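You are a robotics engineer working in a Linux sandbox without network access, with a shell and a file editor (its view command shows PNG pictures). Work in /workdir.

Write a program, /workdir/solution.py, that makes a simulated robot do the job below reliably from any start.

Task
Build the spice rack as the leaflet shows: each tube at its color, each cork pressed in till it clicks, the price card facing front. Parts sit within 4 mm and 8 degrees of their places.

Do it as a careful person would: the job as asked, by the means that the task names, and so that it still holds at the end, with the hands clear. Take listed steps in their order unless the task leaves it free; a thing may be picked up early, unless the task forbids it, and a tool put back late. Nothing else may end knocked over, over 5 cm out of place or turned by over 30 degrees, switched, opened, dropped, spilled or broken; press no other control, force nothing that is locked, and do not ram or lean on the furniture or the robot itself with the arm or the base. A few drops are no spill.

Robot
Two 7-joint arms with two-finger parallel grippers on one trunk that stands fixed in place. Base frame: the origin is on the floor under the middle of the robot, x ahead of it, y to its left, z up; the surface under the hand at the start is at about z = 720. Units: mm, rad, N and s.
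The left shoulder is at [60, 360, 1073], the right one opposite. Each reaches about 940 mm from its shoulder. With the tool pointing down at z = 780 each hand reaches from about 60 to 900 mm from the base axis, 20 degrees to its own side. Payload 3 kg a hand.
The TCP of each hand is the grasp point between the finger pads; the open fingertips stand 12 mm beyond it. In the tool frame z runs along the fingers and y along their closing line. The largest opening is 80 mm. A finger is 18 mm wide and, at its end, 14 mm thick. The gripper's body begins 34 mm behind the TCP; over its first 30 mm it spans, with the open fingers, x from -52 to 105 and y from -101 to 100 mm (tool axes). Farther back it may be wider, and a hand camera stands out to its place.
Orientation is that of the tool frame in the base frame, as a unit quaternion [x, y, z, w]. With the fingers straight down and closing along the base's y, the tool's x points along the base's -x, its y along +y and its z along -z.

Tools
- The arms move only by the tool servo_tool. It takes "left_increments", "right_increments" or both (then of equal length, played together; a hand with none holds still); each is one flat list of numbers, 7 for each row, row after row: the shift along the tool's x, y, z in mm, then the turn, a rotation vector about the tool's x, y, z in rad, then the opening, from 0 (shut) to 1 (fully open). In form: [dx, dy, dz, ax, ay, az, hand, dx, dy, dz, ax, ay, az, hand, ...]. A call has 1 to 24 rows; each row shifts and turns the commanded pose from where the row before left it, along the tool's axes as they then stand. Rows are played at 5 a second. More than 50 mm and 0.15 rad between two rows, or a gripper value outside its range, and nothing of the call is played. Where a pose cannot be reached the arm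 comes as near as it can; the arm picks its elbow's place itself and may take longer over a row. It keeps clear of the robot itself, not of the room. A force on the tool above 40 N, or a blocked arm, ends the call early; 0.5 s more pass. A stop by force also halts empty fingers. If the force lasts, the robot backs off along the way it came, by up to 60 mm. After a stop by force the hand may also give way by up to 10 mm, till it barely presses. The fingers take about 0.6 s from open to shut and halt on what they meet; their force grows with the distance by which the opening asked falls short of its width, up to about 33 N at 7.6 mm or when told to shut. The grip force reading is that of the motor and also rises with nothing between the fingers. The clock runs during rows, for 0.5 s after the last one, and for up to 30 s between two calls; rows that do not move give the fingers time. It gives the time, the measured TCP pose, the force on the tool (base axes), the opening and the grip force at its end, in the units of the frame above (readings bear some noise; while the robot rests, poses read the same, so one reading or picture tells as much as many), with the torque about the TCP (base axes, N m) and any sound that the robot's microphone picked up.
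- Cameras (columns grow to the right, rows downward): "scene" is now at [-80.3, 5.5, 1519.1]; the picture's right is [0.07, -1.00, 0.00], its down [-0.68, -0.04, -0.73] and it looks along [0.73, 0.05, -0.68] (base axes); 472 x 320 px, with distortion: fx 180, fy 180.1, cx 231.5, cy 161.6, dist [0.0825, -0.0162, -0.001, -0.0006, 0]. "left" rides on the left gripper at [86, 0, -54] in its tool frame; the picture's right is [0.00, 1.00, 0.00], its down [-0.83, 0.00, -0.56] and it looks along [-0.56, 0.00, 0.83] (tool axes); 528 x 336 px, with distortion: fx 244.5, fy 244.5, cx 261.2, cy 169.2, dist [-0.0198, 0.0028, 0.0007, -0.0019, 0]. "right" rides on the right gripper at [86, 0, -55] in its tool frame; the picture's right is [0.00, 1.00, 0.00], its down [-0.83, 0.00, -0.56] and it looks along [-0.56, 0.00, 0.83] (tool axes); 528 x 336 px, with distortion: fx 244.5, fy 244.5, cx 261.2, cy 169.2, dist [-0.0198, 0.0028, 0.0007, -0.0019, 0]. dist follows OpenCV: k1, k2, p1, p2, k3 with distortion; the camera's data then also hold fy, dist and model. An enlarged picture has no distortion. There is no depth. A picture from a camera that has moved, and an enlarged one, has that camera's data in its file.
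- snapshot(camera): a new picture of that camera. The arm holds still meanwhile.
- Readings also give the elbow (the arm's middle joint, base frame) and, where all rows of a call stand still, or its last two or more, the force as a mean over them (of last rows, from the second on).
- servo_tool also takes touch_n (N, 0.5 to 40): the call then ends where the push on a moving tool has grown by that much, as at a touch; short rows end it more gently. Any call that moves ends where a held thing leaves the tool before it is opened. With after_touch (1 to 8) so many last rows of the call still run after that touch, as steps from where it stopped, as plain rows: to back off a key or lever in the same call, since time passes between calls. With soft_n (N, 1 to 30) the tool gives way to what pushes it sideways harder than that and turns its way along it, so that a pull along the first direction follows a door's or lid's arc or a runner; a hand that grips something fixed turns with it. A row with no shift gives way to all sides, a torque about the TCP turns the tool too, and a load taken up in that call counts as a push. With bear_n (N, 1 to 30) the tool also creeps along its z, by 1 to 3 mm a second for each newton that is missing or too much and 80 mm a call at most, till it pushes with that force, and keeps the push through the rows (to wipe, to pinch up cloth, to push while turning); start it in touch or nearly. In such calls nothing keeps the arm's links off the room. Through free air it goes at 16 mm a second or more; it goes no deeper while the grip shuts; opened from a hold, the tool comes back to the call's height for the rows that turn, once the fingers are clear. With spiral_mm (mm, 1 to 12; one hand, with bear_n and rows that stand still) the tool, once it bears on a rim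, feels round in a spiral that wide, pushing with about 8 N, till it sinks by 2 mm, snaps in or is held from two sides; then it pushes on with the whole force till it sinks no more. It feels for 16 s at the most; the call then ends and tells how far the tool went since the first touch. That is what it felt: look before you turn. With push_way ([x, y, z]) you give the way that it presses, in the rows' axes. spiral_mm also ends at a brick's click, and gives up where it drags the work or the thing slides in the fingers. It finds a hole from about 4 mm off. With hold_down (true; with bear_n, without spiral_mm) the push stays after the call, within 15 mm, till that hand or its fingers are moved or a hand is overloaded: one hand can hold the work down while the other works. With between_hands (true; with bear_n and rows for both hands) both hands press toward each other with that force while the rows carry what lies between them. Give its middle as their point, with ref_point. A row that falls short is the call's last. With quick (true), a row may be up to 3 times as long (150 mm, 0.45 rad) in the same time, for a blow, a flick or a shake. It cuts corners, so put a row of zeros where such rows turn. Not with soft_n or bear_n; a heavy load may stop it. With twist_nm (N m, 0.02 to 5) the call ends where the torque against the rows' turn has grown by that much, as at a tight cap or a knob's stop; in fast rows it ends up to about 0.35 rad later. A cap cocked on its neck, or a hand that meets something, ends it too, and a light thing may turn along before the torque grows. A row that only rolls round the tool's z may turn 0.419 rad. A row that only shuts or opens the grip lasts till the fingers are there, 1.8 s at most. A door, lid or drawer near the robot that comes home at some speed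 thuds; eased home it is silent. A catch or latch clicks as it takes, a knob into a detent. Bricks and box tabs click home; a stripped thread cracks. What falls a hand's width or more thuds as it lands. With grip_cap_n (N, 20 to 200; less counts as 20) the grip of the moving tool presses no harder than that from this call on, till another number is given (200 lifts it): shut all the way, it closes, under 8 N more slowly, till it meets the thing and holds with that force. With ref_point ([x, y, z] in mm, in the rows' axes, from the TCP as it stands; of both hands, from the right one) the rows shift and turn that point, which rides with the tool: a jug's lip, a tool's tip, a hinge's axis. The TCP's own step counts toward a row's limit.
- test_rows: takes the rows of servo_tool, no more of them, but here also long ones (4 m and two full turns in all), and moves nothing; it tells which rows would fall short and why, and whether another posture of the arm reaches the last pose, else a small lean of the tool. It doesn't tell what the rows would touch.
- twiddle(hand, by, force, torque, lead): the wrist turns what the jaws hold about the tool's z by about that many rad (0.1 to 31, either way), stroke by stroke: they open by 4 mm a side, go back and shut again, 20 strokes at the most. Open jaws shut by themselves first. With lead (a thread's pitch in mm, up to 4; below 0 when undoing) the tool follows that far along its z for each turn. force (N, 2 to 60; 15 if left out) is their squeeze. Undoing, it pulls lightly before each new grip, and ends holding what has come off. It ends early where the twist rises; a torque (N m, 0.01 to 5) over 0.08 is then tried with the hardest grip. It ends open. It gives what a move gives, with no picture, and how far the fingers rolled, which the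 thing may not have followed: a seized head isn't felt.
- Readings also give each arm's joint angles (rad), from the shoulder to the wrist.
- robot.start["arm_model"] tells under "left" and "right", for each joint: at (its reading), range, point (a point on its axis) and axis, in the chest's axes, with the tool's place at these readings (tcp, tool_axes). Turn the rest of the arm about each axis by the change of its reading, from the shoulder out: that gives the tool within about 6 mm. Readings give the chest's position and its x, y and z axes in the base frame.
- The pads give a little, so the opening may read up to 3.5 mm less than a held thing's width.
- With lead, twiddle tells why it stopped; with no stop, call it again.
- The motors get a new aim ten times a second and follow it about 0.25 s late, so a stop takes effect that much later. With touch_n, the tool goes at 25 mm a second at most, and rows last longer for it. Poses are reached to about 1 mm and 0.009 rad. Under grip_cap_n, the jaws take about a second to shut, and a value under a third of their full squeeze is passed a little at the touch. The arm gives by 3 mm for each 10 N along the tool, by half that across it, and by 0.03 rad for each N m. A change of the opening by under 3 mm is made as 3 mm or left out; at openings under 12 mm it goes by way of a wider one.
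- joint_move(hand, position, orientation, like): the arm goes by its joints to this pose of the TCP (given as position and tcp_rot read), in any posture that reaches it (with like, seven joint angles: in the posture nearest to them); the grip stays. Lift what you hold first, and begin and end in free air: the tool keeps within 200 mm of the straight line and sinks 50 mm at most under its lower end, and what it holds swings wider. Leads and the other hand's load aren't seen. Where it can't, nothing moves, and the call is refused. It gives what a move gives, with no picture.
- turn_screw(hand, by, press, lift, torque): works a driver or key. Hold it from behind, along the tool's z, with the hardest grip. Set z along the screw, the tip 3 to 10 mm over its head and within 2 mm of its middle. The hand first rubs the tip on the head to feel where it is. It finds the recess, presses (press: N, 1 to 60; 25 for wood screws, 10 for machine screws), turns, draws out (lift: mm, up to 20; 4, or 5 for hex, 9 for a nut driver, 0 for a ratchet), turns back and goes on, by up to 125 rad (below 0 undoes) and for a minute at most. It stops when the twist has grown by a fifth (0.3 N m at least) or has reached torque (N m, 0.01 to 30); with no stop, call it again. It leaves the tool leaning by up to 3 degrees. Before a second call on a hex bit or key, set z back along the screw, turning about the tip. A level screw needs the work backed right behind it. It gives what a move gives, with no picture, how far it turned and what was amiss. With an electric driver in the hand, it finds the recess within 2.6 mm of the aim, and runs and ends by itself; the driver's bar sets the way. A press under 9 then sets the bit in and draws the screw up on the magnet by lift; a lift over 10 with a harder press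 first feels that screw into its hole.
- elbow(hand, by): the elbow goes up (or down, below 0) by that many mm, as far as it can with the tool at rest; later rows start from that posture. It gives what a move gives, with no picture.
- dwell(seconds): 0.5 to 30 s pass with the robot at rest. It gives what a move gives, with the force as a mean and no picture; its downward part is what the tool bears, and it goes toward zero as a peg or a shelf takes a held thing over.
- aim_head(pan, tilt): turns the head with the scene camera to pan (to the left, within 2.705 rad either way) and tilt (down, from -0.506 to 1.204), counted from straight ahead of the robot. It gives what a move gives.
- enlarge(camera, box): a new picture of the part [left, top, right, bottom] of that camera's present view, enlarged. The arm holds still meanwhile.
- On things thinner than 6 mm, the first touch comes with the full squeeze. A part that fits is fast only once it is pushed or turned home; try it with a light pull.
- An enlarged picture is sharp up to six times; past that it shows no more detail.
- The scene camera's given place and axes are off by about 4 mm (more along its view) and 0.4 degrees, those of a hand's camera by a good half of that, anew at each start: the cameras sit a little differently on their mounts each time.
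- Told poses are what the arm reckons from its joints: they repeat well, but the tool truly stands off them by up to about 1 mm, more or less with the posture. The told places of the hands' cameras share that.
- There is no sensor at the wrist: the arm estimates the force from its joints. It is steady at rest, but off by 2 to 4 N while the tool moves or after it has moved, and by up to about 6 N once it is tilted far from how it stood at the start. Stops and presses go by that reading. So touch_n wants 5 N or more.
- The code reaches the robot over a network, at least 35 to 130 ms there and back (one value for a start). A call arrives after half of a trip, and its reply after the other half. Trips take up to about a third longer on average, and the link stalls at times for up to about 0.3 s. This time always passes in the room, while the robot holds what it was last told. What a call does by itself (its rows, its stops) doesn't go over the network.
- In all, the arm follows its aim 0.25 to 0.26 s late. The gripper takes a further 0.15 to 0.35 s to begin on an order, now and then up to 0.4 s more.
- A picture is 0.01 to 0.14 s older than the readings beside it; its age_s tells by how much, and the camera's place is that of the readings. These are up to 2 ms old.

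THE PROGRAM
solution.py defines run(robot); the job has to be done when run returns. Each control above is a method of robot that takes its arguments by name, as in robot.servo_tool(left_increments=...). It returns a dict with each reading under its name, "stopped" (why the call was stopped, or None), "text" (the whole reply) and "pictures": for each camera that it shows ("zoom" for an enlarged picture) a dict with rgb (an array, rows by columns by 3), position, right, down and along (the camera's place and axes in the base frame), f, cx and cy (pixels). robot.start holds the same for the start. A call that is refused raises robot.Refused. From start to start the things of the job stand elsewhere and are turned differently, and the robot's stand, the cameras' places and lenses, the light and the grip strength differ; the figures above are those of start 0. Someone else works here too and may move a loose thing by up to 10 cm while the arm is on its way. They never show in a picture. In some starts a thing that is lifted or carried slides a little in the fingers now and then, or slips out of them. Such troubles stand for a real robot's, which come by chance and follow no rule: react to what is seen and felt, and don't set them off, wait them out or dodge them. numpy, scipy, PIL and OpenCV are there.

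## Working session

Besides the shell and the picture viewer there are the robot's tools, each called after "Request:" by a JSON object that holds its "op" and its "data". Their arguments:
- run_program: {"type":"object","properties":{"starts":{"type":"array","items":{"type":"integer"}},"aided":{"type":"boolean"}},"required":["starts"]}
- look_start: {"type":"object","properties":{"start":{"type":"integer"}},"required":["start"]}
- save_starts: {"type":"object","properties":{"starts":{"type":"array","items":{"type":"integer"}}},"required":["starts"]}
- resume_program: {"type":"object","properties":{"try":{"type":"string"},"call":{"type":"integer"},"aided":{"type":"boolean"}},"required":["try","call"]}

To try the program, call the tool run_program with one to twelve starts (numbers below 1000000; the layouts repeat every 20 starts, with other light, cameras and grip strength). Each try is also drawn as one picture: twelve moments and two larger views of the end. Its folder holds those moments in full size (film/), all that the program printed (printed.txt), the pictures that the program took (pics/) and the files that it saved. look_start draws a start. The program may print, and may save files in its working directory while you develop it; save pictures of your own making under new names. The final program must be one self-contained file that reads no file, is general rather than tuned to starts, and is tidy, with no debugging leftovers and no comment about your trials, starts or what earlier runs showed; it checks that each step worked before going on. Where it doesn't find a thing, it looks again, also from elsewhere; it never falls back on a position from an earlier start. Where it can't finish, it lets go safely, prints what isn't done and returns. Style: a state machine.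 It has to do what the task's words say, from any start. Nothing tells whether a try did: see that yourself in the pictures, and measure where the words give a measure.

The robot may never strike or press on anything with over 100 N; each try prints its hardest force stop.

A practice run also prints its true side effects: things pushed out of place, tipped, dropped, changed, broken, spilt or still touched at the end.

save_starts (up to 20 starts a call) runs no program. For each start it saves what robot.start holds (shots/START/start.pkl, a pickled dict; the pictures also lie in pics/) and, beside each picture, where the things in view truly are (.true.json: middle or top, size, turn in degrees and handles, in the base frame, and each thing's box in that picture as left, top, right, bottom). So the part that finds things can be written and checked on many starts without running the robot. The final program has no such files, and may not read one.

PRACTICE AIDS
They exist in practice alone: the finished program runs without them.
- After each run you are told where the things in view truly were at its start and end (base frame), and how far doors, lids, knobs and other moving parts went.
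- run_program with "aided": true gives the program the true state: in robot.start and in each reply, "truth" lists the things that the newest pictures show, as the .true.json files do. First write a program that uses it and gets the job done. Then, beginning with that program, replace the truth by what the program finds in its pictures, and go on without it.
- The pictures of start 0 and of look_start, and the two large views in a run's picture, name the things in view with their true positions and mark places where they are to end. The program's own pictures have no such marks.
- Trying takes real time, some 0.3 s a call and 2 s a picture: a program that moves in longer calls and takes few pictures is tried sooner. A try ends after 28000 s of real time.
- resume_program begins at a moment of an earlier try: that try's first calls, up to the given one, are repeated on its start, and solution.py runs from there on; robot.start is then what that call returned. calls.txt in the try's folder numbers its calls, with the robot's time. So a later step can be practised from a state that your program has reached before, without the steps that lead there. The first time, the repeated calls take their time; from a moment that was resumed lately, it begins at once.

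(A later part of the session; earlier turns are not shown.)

View /workdir/pics/all_scene.png

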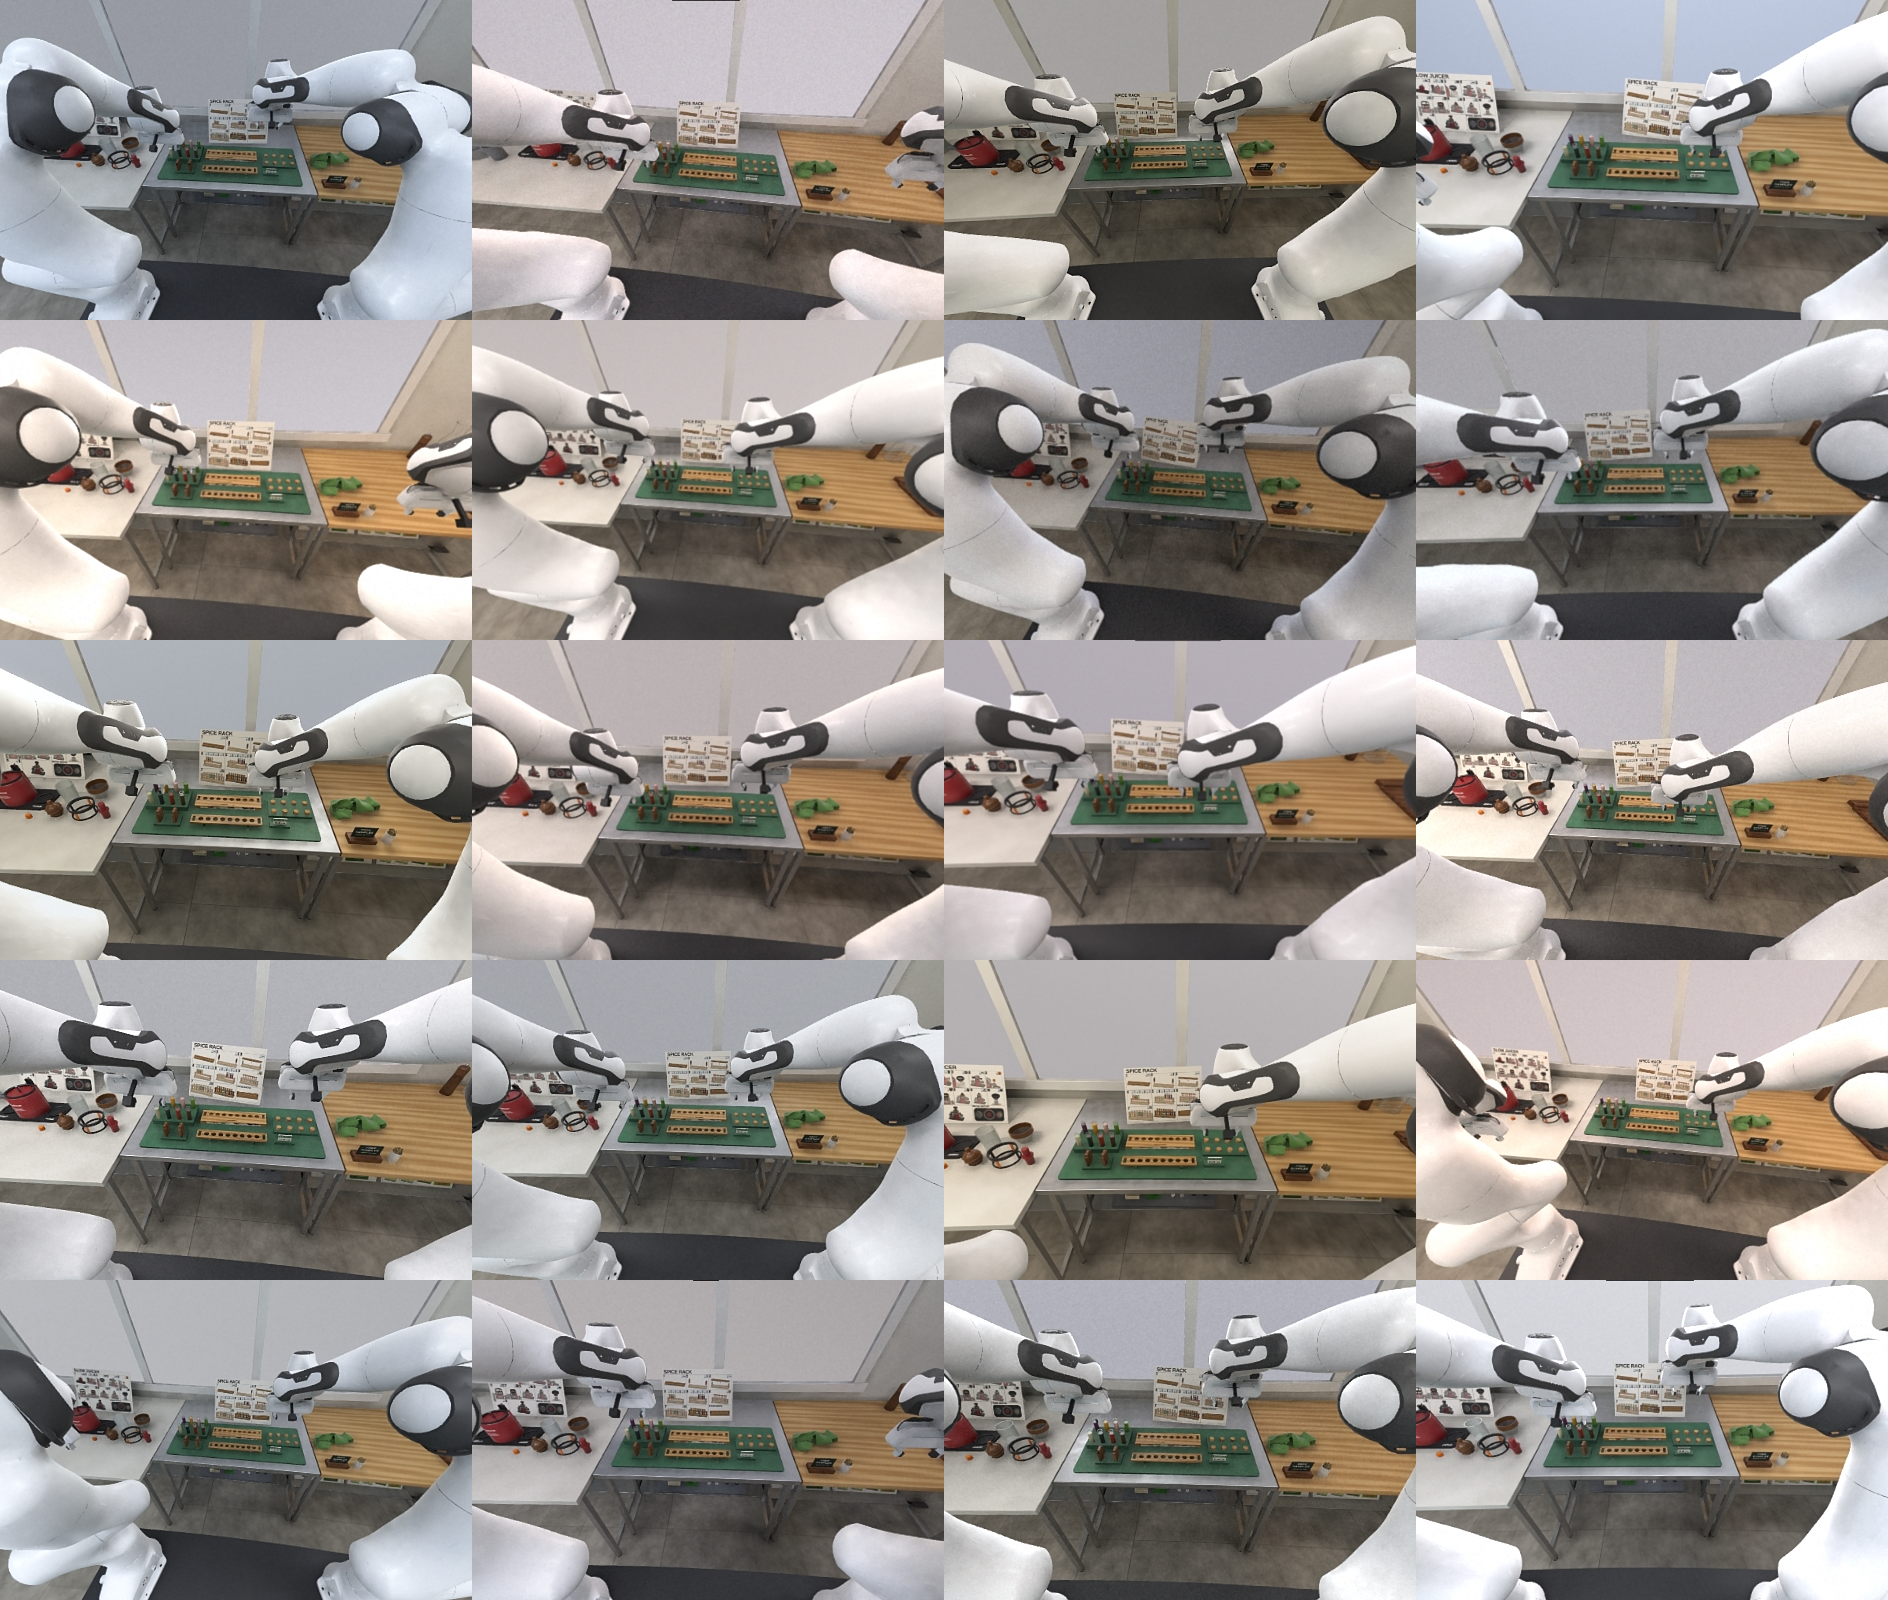

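View /workdir/pics/all_right.png

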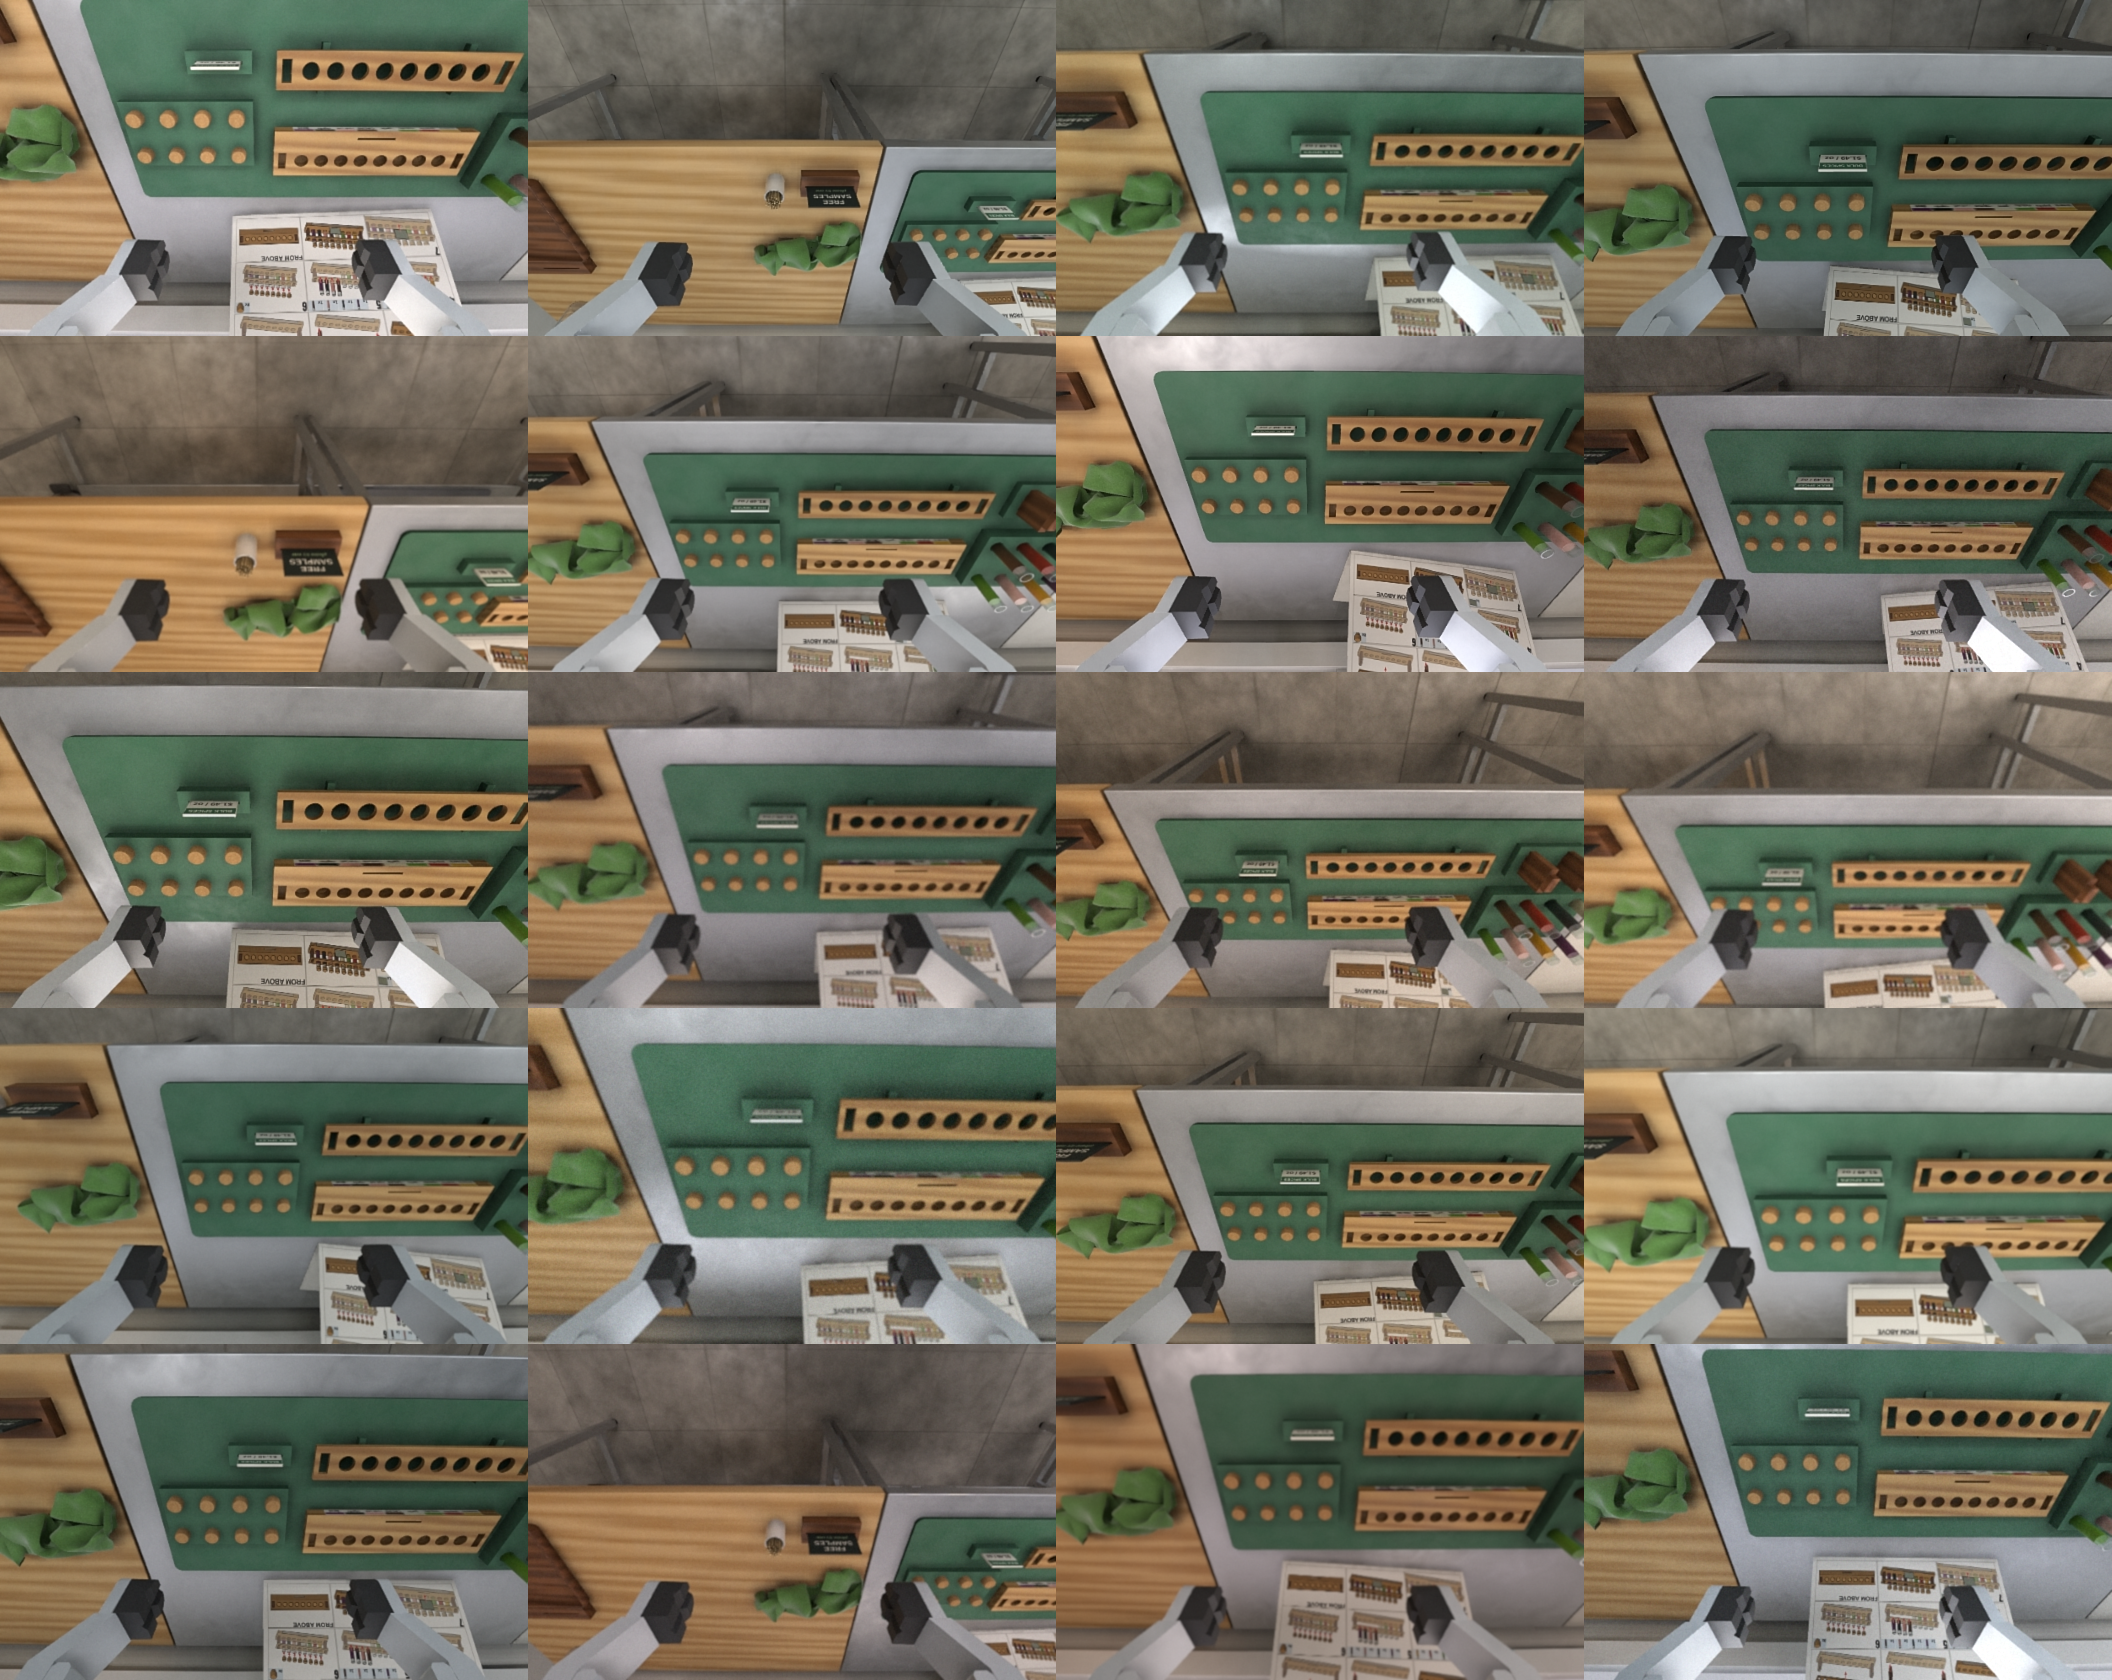

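```bash
cd /workdir; python3 -c "
import json,pickle,glob,collections
A=collections.defaultdict(list)
for s in range(20):
    d=pickle.load(open(f'shots/{s}/start.pkl','rb'))
    th=set()
    for c in ['scene','left','right']:
        for t in json.load(open(f'shots/{s}/pics/000_{c}.true.json'))['things']:
            th.add((t['name'],tuple(t['centre']),tuple(t['size']),t['yaw']))
    for k in th: A[k].append(s)
    p=d['pictures']
    print(s,d['left_position'],d['right_position'],p['scene']['position'],p['scene']['f'],p['left']['f'],p['right']['f'],p['left']['cx'],p['left']['cy'],p['right']['cx'],p['right']['cy'],p['left']['rgb'].shape)
for k in sorted(A): print(k,len(A[k]), A[k] if len(A[k])<10 else '')
"
cat > solution.py <<'E'
import numpy as np
def run(robot):
    robot.enlarge(camera='scene', box=[195,90,275,145])
    robot.enlarge(camera='scene', box=[150,130,310,200])
    robot.enlarge(camera='right', box=[225,200,345,336])
    robot.enlarge(camera='right', box=[260,115,400,185])
    r=robot.enlarge(camera='left', box=[170,120,340,310])
    print(r['text']); print({k:v for k,v in r['pictures']['zoom'].items() if k!='rgb'}, r['pictures']['zoom']['rgb'].shape, r['pictures'].keys())
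    r=robot.servo_tool(left_increments=[0,0,-10,0,0,0,1])
    print(r['text'], r['pictures'].keys(), r.keys())
E
```

```text
0 [585.3, 377.5, 969.6] [686.5, -117.6, 1045.7] [ -80.3    5.5 1519.1] 180.0 244.5 244.5 261.2 169.2 261.2 169.2 (336, 528, 3)
1 [448.0, 342.6, 1013.0] [408.7, -594.0, 1058.1] [ -80.     9.8 1520.6] 186.9 244.5 244.5 261.2 169.2 261.2 169.2 (336, 528, 3)
2 [501.4, 346.3, 1024.2] [573.5, -181.1, 1017.6] [ -81.8   -2.1 1516.2] 180.9 244.5 244.5 261.2 169.2 261.2 169.2 (336, 528, 3)
3 [318.1, 691.1, 974.6] [583.6, -172.8, 969.8] [ -80.1    5.1 1519.7] 233.9 244.5 244.5 261.2 169.2 261.2 169.2 (336, 528, 3)
4 [576.9, 288.1, 986.9] [409.1, -593.7, 990.2] [ -79.4    6.4 1521. ] 194.5 244.5 244.5 261.2 169.2 261.2 169.2 (336, 528, 3)
5 [554.6, 388.3, 1035.9] [526.4, -112.1, 1041.1] [ -80.6    8.  1519. ] 175.4 244.5 244.5 261.2 169.2 261.2 169.2 (336, 528, 3)
6 [609.5, 341.7, 1031.9] [639.9, -114.8, 1069.6] [ -79.8    7.9 1520.6] 180.8 244.5 244.5 261.2 169.2 261.2 169.2 (336, 528, 3)
7 [452.1, 334.1, 1041.3] [561.6, -126.7, 1053.7] [-7.7500e+01 -4.0000e-01  1.5156e+03] 196.4 244.5 244.5 261.2 169.2 261.2 169.2 (336, 528, 3)
8 [533.3, 324.5, 1027.0] [617.5, -116.6, 970.1] [ -79.3    4.8 1521.1] 232.6 244.5 244.5 261.2 169.2 261.2 169.2 (336, 528, 3)
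9 [541.9, 379.9, 969.4] [570.1, -156.8, 1035.5] [ -79.     5.1 1521.7] 206.9 244.5 244.5 261.2 169.2 261.2 169.2 (336, 528, 3)
10 [500.4, 354.1, 1043.0] [478.7, -79.0, 1025.1] [-8.080e+01 -4.000e-01  1.518e+03] 218.5 244.5 244.5 261.2 169.2 261.2 169.2 (336, 528, 3)
11 [547.3, 391.1, 1040.1] [479.6, -72.2, 1004.9] [ -79.1    5.3 1521.6] 193.8 244.5 244.5 261.2 169.2 261.2 169.2 (336, 528, 3)
12 [492.2, 325.8, 1070.7] [587.9, -196.0, 1051.5] [ -79.7    7.2 1520.7] 229.4 244.5 244.5 261.2 169.2 261.2 169.2 (336, 528, 3)
13 [542.5, 412.2, 1012.5] [642.3, -159.2, 999.1] [ -80.2    3.4 1519.2] 195.3 244.5 244.5 261.2 169.2 261.2 169.2 (336, 528, 3)
14 [317.8, 691.2, 995.4] [532.4, -147.9, 1032.1] [-7.6000e+01 -5.0000e-01  1.5283e+03] 238.4 244.5 244.5 261.2 169.2 261.2 169.2 (336, 528, 3)
15 [317.7, 691.2, 981.1] [569.6, -193.4, 976.7] [ -81.4    9.8 1517.9] 171.9 244.5 244.5 261.2 169.2 261.2 169.2 (336, 528, 3)
16 [317.3, 691.5, 1046.1] [623.1, -175.2, 1024.4] [ -81.2    9.1 1518.2] 172.7 244.5 244.5 261.2 169.2 261.2 169.2 (336, 528, 3)
17 [549.5, 300.9, 1071.6] [408.4, -594.1, 1051.0] [ -79.7    3.4 1520.1] 211.5 244.5 244.5 261.2 169.2 261.2 169.2 (336, 528, 3)
18 [570.6, 345.6, 1041.4] [650.3, -168.2, 1062.3] [ -79.4    2.5 1520.7] 229.0 244.5 244.5 261.2 169.2 261.2 169.2 (336, 528, 3)
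19 [544.1, 279.5, 1032.2] [677.6, -150.2, 1071.9] [-8.0600e+01 -4.0000e-01  1.5183e+03] 217.9 244.5 244.5 261.2 169.2 261.2 169.2 (336, 528, 3)
('black nigella tube', (767.0, 393.0, 779.0), (22.0, 22.0, 100.0), -90.0) 20 
('brown cacao tube', (767.0, 289.0, 779.0), (22.0, 22.0, 100.0), -90.0) 20 
('cork stopper', (747.0, -311.0, 744.0), (24.0, 24.0, 24.0), 90.0) 19 
('cork stopper', (747.0, -259.0, 744.0), (24.0, 24.0, 24.0), 90.0) 20 
('cork stopper', (747.0, -207.0, 744.0), (24.0, 24.0, 24.0), 90.0) 20 
('cork stopper', (747.0, -155.0, 744.0), (24.0, 24.0, 24.0), 90.0) 20 
('cork stopper', (812.0, -155.0, 744.0), (24.0, 24.0, 24.0), 90.0) 1 [4]
('cream garlic tube', (767.0, 445.0, 779.0), (22.0, 22.0, 100.0), -90.0) 20 
('dark rack end', (672.0, 305.0, 767.0), (12.0, 52.0, 72.0), -90.0) 20 
('dark rack end', (672.0, 375.0, 767.0), (12.0, 52.0, 72.0), -90.0) 20 
('green matcha tube', (857.0, 289.0, 779.0), (22.0, 22.0, 100.0), -90.0) 20 
('holed rack rail', (677.0, 70.0, 745.0), (332.0, 52.0, 8.0), -90.0) 20 
('pink rock salt tube', (857.0, 341.0, 779.0), (22.0, 22.0, 100.0), -90.0) 20 
('purple beet tube', (857.0, 445.0, 779.0), (22.0, 22.0, 100.0), -90.0) 20 
('red paprika tube', (767.0, 341.0, 779.0), (22.0, 22.0, 100.0), -90.0) 20 
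('spice price card', (667.0, -175.0, 754.0), (60.0, 3.0, 50.0), -90.0) 20 
('yellow turmeric tube', (857.0, 393.0, 779.0), (22.0, 22.0, 100.0), -90.0) 20 
```

Request:
{"op": "run_program", "data": {"starts": [0]}}

```text
start 0: the program ran to its end; ended at 1 s after 6 calls; force stops 0; side effects: none; picture: runs/002_start0/film.png
truly, at the start (base frame, mm): dark rack end middle [672.0, 305.0, 767.0], turned -90.0 degrees; dark rack end middle [672.0, 375.0, 767.0], turned -90.0 degrees; holed rack rail middle [677.0, 70.0, 745.0], turned -90.0 degrees; yellow turmeric tube middle [857.0, 393.0, 779.0], turned -90.0 degrees; red paprika tube middle [767.0, 341.0, 779.0], turned -90.0 degrees; green matcha tube middle [857.0, 289.0, 779.0], turned -90.0 degrees; cream garlic tube middle [767.0, 445.0, 779.0], turned -90.0 degrees; brown cacao tube middle [767.0, 289.0, 779.0], turned -90.0 degrees; pink rock salt tube middle [857.0, 341.0, 779.0], turned -90.0 degrees; black nigella tube middle [767.0, 393.0, 779.0], turned -90.0 degrees; purple beet tube middle [857.0, 445.0, 779.0], turned -90.0 degrees; spice price card middle [667.0, -175.0, 754.0], turned -90.0 degrees; cork stopper middle [747.0, -155.0, 744.0], turned 90.0 degrees; cork stopper middle [747.0, -207.0, 744.0], turned 90.0 degrees; cork stopper middle [747.0, -259.0, 744.0], turned 90.0 degrees; cork stopper middle [747.0, -311.0, 744.0], turned 90.0 degrees
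truly, at the end (base frame, mm): dark rack end middle [672.0, 305.0, 767.0], turned -90.0 degrees; dark rack end middle [672.0, 375.0, 767.0], turned -90.0 degrees; holed rack rail middle [677.0, 70.0, 745.0], turned -90.0 degrees; yellow turmeric tube middle [857.0, 393.0, 779.0], turned -90.0 degrees; red paprika tube middle [767.0, 341.0, 779.0], turned -90.0 degrees; green matcha tube middle [857.0, 289.0, 779.0], turned -90.0 degrees; cream garlic tube middle [767.0, 445.0, 779.0], turned -90.0 degrees; brown cacao tube middle [767.0, 289.0, 779.0], turned -90.0 degrees; pink rock salt tube middle [857.0, 341.0, 779.0], turned -90.0 degrees; black nigella tube middle [767.0, 393.0, 779.0], turned -90.0 degrees; purple beet tube middle [857.0, 445.0, 779.0], turned -90.0 degrees; spice price card middle [667.0, -175.0, 754.0], turned -90.0 degrees; cork stopper middle [747.0, -155.0, 744.0], turned 90.0 degrees; cork stopper middle [747.0, -207.0, 744.0], turned 90.0 degrees; cork stopper middle [747.0, -259.0, 744.0], turned 90.0 degrees; cork stopper middle [747.0, -311.0, 744.0], turned 90.0 degrees
1.75 times; it has an f, cx and cy of its own
{'position': array([ 498.7,  375.7, 1024.7]), 'right': array([4.e-04, 1.e+00, 6.e-04]), 'down': array([ 8.267e-01, -6.000e-04,  5.628e-01]), 'along': array([ 5.628e-01,  4.000e-04, -8.267e-01]), 'f': 427.6, 'cx': 274.3, 'cy': 86.4, 'age_s': 0.038} (335, 528, 3) dict_keys(['zoom'])
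clock: 1.2
left_position: [585.1, 377.4, 979.5]
left_tcp_rot: [0.0, 1.0, 0.0, 0.0]
left_ft_force: [1.1, 0.0, -0.9]
left_ft_torque: [-0.02, 0.15, 0.03]
left_finger_gap: 80.0
left_grasp_force: 0.1
left_joint angles: [-0.026, 0.049, -0.007, 2.26, 0.0, 0.831, -0.033]
left_elbow: [158.2, 363.1, 1385.1]
right_position: [686.5, -117.7, 1045.7]
right_tcp_rot: [0.001, 1.0, 0.0, 0.0]
right_ft_force: [0.0, 0.0, -0.2]
right_ft_torque: [-0.04, -0.03, -0.07]
right_finger_gap: 80.0
right_grasp_force: 0.2
right_joint angles: [0.309, 0.4, 0.072, 1.587, -0.031, 1.157, 0.389]
right_elbow: [248.1, -293.9, 1332.1]
left joints allow a turn about the tool's z of: [3.491, -2.094]
chest position: [0.1, 0.0, 1072.9]
chest axes: [[1.0, 0.0, 0.0], [0.0, 1.0, 0.0], [0.0, 0.0, 1.0]]
head pan, tilt: [0.066, 0.749] dict_keys([]) dict_keys(['stopped', 'text', 'clock', 'left_position', 'left_tcp_rot', 'left_ft_force', 'left_ft_torque', 'left_finger_gap', 'left_grasp_force', 'left_joint angles', 'left_elbow', 'right_position', 'right_tcp_rot', 'right_ft_force', 'right_ft_torque', 'right_finger_gap', 'right_grasp_force', 'right_joint angles', 'right_elbow', "left joints allow a turn about the tool's z of", 'chest position', 'chest axes', 'head pan, tilt', 'pictures'])
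```

```bash
cd /workdir; ls -R runs/002_start0; cat runs/002_start0/calls.txt; head -c 1500 runs/002_start0/printed.txt
```

```text
runs/002_start0:
calls.txt
film
film.png
pics
printed.txt
solution.py

runs/002_start0/film:
00_0s.png
01_0s.png
02_0s.png
03_0s.png
04_0s.png
05_0s.png
06_1s.png
07_1s.png
08_1s.png
09_1s.png
10_1s.png
11_1s.png

runs/002_start0/pics:
000_left.json
000_left.png
000_right.json
000_right.png
000_scene.json
000_scene.png
001_zoom.json
001_zoom.png
002_zoom.json
002_zoom.png
003_zoom.json
003_zoom.png
004_zoom.json
004_zoom.png
005_zoom.json
005_zoom.png
1 0.1 s enlarge
2 0.1 s enlarge
3 0.2 s enlarge
4 0.3 s enlarge
5 0.4 s enlarge
6 1.2 s servo_tool
1.75 times; it has an f, cx and cy of its own
{'position': array([ 498.7,  375.7, 1024.7]), 'right': array([4.e-04, 1.e+00, 6.e-04]), 'down': array([ 8.267e-01, -6.000e-04,  5.628e-01]), 'along': array([ 5.628e-01,  4.000e-04, -8.267e-01]), 'f': 427.6, 'cx': 274.3, 'cy': 86.4, 'age_s': 0.038} (335, 528, 3) dict_keys(['zoom'])
clock: 1.2
left_position: [585.1, 377.4, 979.5]
left_tcp_rot: [0.0, 1.0, 0.0, 0.0]
left_ft_force: [1.1, 0.0, -0.9]
left_ft_torque: [-0.02, 0.15, 0.03]
left_finger_gap: 80.0
left_grasp_force: 0.1
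left_joint angles: [-0.026, 0.049, -0.007, 2.26, 0.0, 0.831, -0.033]
left_elbow: [158.2, 363.1, 1385.1]
right_position: [686.5, -117.7, 1045.7]
right_tcp_rot: [0.001, 1.0, 0.0, 0.0]
right_ft_force: [0.0, 0.0, -0.2]
right_ft_torque: [-0.04, -0.03, -0.07]
right_finger_gap: 80.0
right_grasp_force: 0.2
right_joint angles: [0.309, 0.4, 0.072, 1.587, -0.031, 1.157, 0.389]
right_elbow: [248.1, -293.9, 1332.1]
left joints allow a turn about the tool's z of: [3.491, -2.094]
chest position: [0.1, 0.0, 1072.9]
chest axes: [[1.0, 0.0, 0.0], [0.0, 1.0, 0.0], [0.0, 0.0, 1.0]]
head pan, tilt: [0.066, 0.749] dict_keys([]) dict_keys(['stopped', 'text', 'clock', 'left_position', 'left_tcp_rot', 'left_ft_force', 'left_ft_torque', 'left_finger_gap', 'left_grasp_force', 'left_joint angles', 'left_elbow', 'right_position', 'right_tcp_rot', 'right_ft_force', 'right_ft_torque', 'right_finger_gap', 'right_grasp_force', 'right_joint angles', 'right_elbow', "left joints allow a turn about 
```

View /workdir/runs/002_start0/film.png

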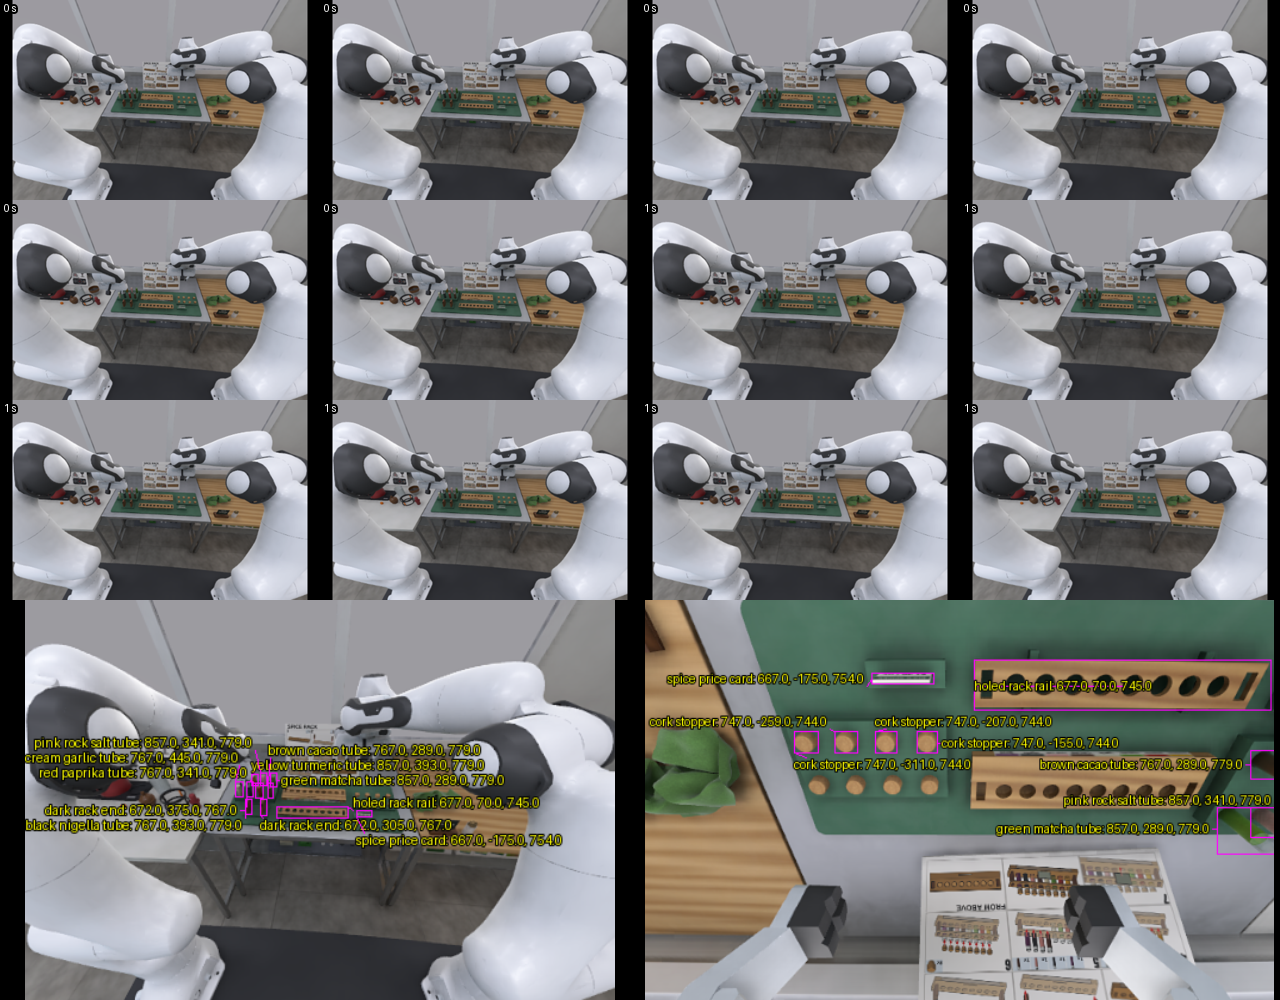

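```bash
cd /workdir; cat > mont.py <<'E'
import sys,cv2,numpy as np,glob
def mont(files,out,cols=2,scale=1.0,rot=False):
    ims=[cv2.imread(f) if isinstance(f,str) else f for f in files]
    if rot: ims=[i[::-1,::-1].copy() for i in ims]
    ims=[cv2.resize(i,None,fx=scale,fy=scale,interpolation=cv2.INTER_CUBIC if scale>1 else cv2.INTER_AREA) for i in ims]
    for i,f in zip(ims,files):
        if isinstance(f,str): cv2.putText(i,f.split('/')[-1][:-4],(3,12),0,0.45,(0,255,255),1)
    h=max(i.shape[0] for i in ims); w=max(i.shape[1] for i in ims)
    rows=(len(ims)+cols-1)//cols
    o=np.zeros((rows*h,cols*w,3),np.uint8)
    for k,i in enumerate(ims): o[k//cols*h:k//cols*h+i.shape[0],k%cols*w:k%cols*w+i.shape[1]]=i
    cv2.imwrite(out,o)
if __name__=='__main__':
    a=sys.argv[1:]
    rot='-r' in a
    if rot: a.remove('-r')
    mont(a[3:],a[0],int(a[1]),float(a[2]),rot)
E
python3 mont.py pics/m.png 2 1.6 runs/002_start0/pics/*zoom.png
```

```text
(no output)
```

View /workdir/pics/m.png

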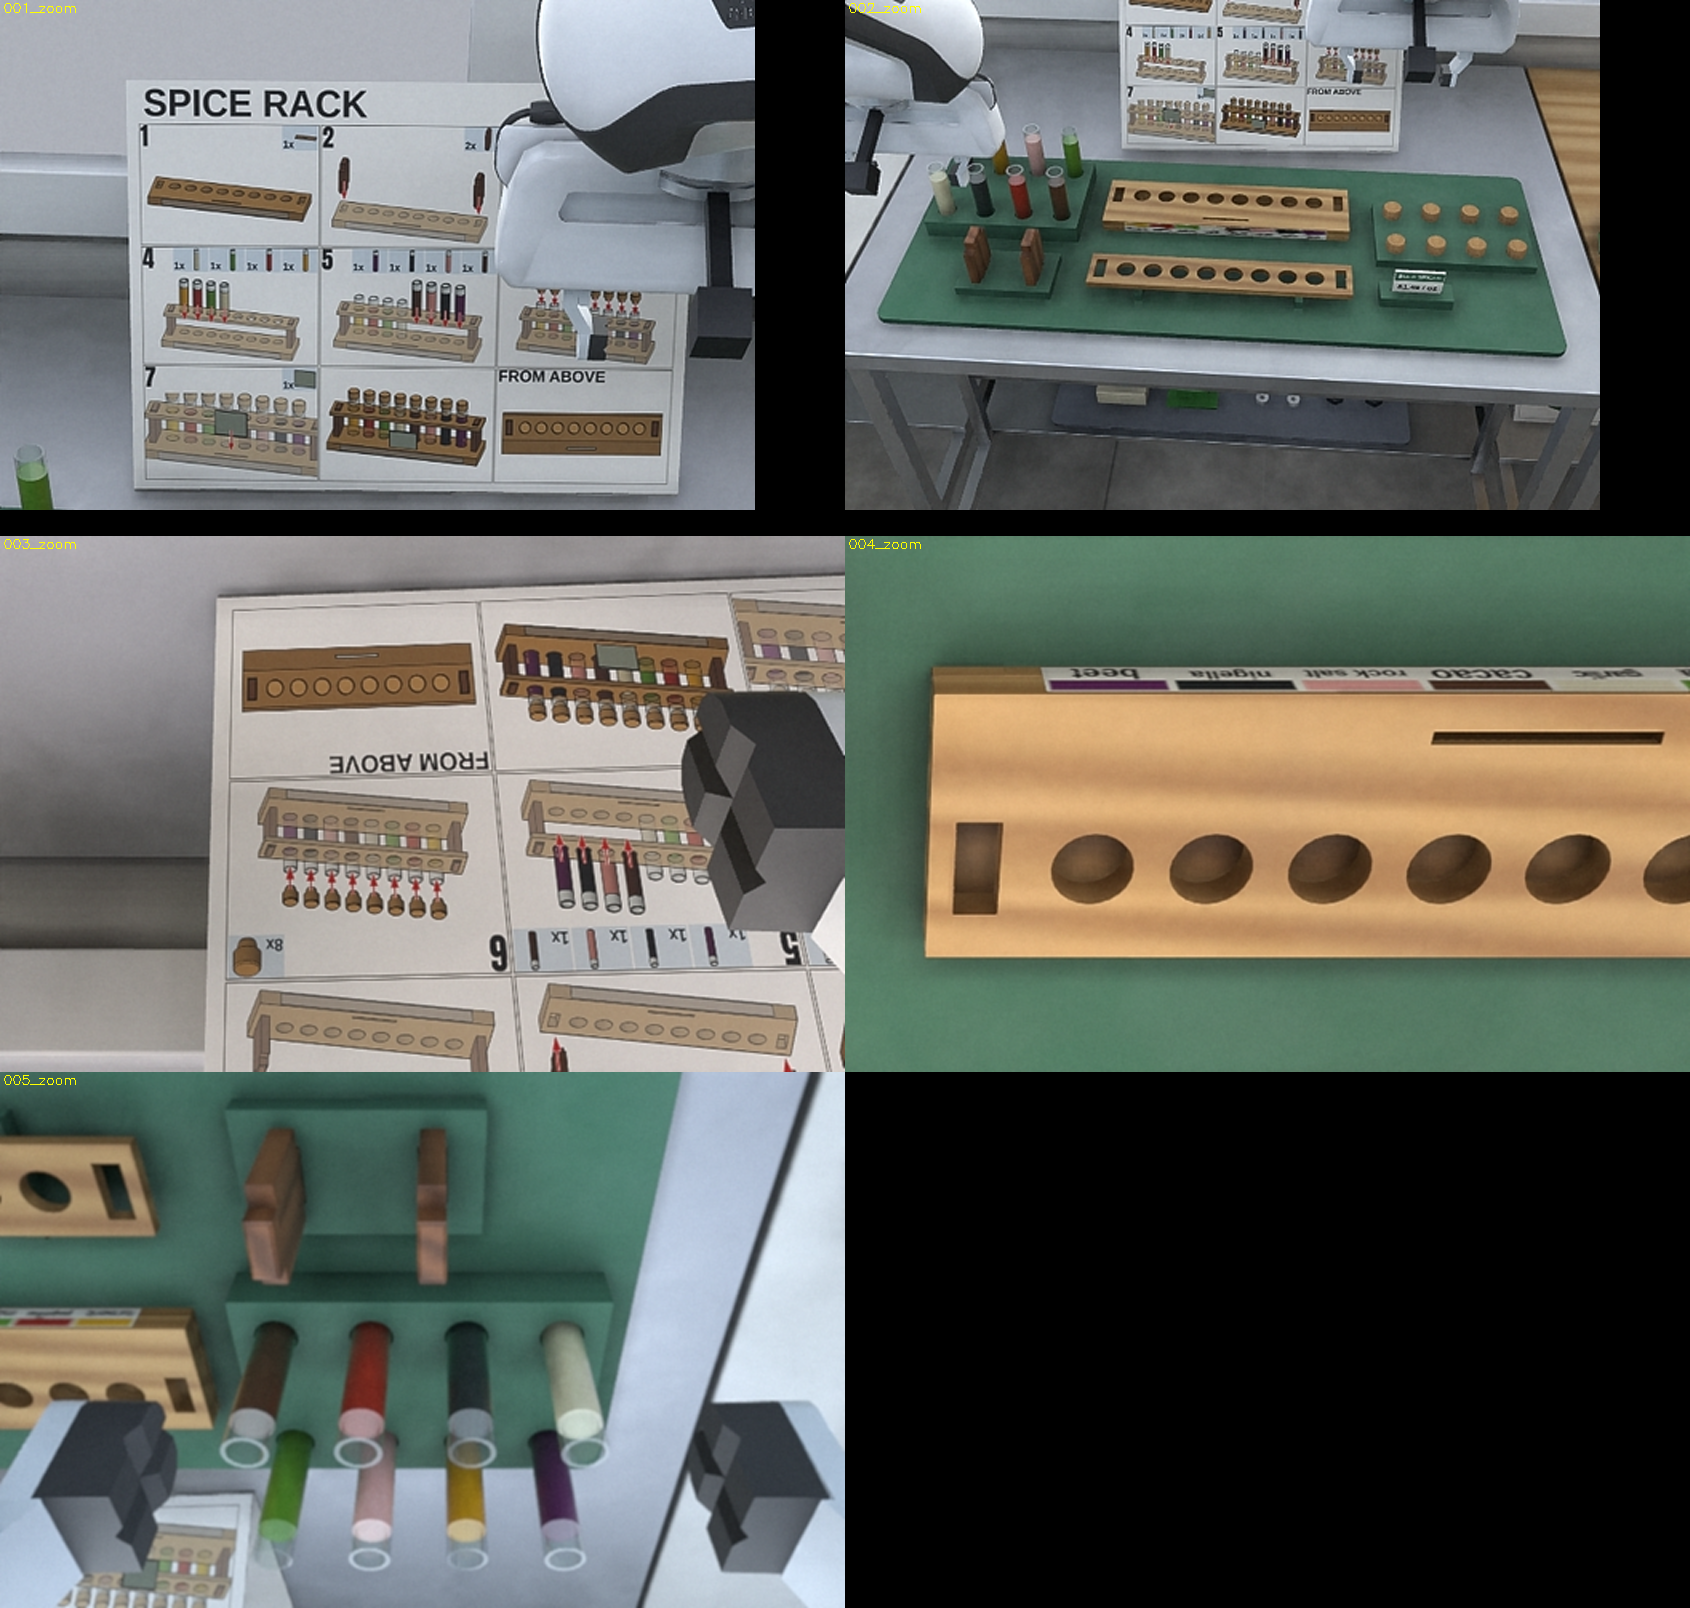

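```bash
cd /workdir; mkdir -p dev; cat > dev/lib0.py <<'E'
import numpy as np, cv2, pickle, time
from scipy.spatial.transform import Rotation as Rot
DOWN=np.diag([-1.,1,-1])
def rz(a): return Rot.from_rotvec([0,0,np.radians(a)]).as_matrix()
def ry(a): return Rot.from_rotvec([0,np.radians(a),0]).as_matrix()
def rx(a): return Rot.from_rotvec([np.radians(a),0,0]).as_matrix()
def ori(yaw=0,pitch=0): return rz(yaw)@ry(-pitch)@DOWN   # pitch>0: fingers point forward
class Bot:
    def __init__(s,robot):
        s.r=robot; s.last=robot.start; s.grip={'left':1.,'right':1.}; s.shots=[]
    def pose(s,h): return np.array(s.last[h+'_position'],float),Rot.from_quat(s.last[h+'_tcp_rot']).as_matrix()
    def rows(s,h,p1,R1,step,grip):
        p,R=s.pose(h); p1=np.array(p1,float); R1=R if R1 is None else R1
        w=Rot.from_matrix(R.T@R1).as_rotvec()
        n=int(max(1,np.ceil(np.linalg.norm(p1-p)/step),np.ceil(np.linalg.norm(w)/0.14)))
        out=[]
        for i in range(n):
            Ri=R@Rot.from_rotvec(w*i/n).as_matrix()
            out.append(list(Ri.T@(p1-p)/n)+list(w/n)+[grip])
        return out
    def play(s,h,rows,**k):
        for i in range(0,len(rows),24):
            s.last=s.r.servo_tool(**{h+'_increments':[float(v) for r in rows[i:i+24] for v in r]},**k)
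            if s.last['stopped']: print('STOP',s.last['stopped']); break
        return s.last
    def move(s,h,p1,R1=None,step=40,grip=None,**k):
        if grip is not None: s.grip[h]=grip
        s.play(h,s.rows(h,p1,R1,step,s.grip[h]),**k)
        p,R=s.pose(h)
        print('move',h,np.round(p1,1),'err',np.round(p-p1,1),'rot',None if R1 is None else np.round(Rot.from_matrix(R@R1.T).as_rotvec(),3),'F',s.last[h+'_ft_force'],'t',s.last['clock'])
    def hand(s,h,g,n=4,**k):
        s.grip[h]=g; s.play(h,[[0]*6+[g]]*n,**k)
        print('grip',h,g,s.last[h+'_finger_gap'],s.last[h+'_grasp_force'],'F',s.last[h+'_ft_force'],s.last[h+'_position'])
    def cam(s,h):
        p,R=s.pose(h)
        return p+R@[86,0,-54],R@np.array([[0,1,0],[-.8268,0,-.5625],[-.5625,0,.8268]]).T
    def shot(s,h,at=None,zoom=1.0,tag=''):
        u,v=264,168
        if at is not None:
            c,C=s.cam(h); q=C.T@(np.array(at)-c); u,v=261.2+244.5*q[0]/q[2],169.2+244.5*q[1]/q[2]
        w,hh=264/zoom,168/zoom
        u=np.clip(u,w,528-w); v=np.clip(v,hh,336-hh)
        r=s.r.enlarge(camera=h,box=[int(round(x)) for x in (u-w,v-hh,u+w,v+hh)]) if zoom>1 else s.r.snapshot(camera=h)
        pic=dict(list(r['pictures'].values())[0]); pic['hand']=h; pic['tag']=tag; pic['pose']=s.pose(h); pic['gap']=s.last[h+'_finger_gap']; pic['truth']=r.get('truth')
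        s.shots.append(pic); return pic
    def aim(s,h,at,dist,yaw,pitch,off=-12):
        R=ori(yaw,pitch); C=R@np.array([[0,1,0],[-.8268,0,-.5625],[-.5625,0,.8268]]).T
        d=C@[0,np.sin(np.radians(off)),np.cos(np.radians(off))]
        p=np.array(at)-dist*d-R@[86,0,-54]
        s.move(h,p,R)
    def save(s): pickle.dump(s.shots,open('shots.pkl','wb'))
E
cat > dev/e1.py <<'E'
def run(robot):
    b=Bot(robot)
    R='right';L='left'
    b.move(L,[480,450,1000],ori())
    # from straight above
    for at,d,z in [((790,70,745),330,1.5),((790,-50,745),260,3),((790,190,745),260,3),((677,70,749),330,1.5),((677,-60,749),260,3)]:
        b.aim(R,at,d,0,-22); b.shot(R,at,z)
    # front views
    b.aim(R,(790,70,740),330,0,20); b.shot(R,(790,70,740),1.5); b.shot(R,(760,70,740),4)
    b.move(R,[560,-175,900],ori(0,20))
    b.aim(R,(667,-175,755),280,0,35); b.shot(R,(667,-175,755),4); b.shot(R,(747,-155,745),6);b.shot(R,(677,-60,745),4)
    b.move(R,[560,-175,950],ori(0,0))
    b.aim(R,(780,-230,750),260,0,-22); b.shot(R,(780,-230,750),2);b.shot(R,(667,-175,755),4)
    b.move(R,[500,-300,1000],ori(0,0))
    b.aim(L,(672,340,767),280,0,35); b.shot(L,(672,340,767),3); b.shot(L,(767,341,790),3)
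    b.move(L,[600,400,950],ori(0,0))
    b.move(L,[672,480,950],ori(-90,0))
    b.aim(L,(672,375,767),260,-90,25); b.shot(L,(672,375,767),3); b.shot(L,(767,445,790),3)
    b.move(L,[672,480,950],ori(-90,0))
    b.aim(L,(800,367,800),300,0,-22); b.shot(L,(800,367,800),1.8); b.shot(L,(672,340,767),3)
    b.save()
E
cat dev/lib0.py dev/e1.py > solution.py
```

```text
(no output)
```

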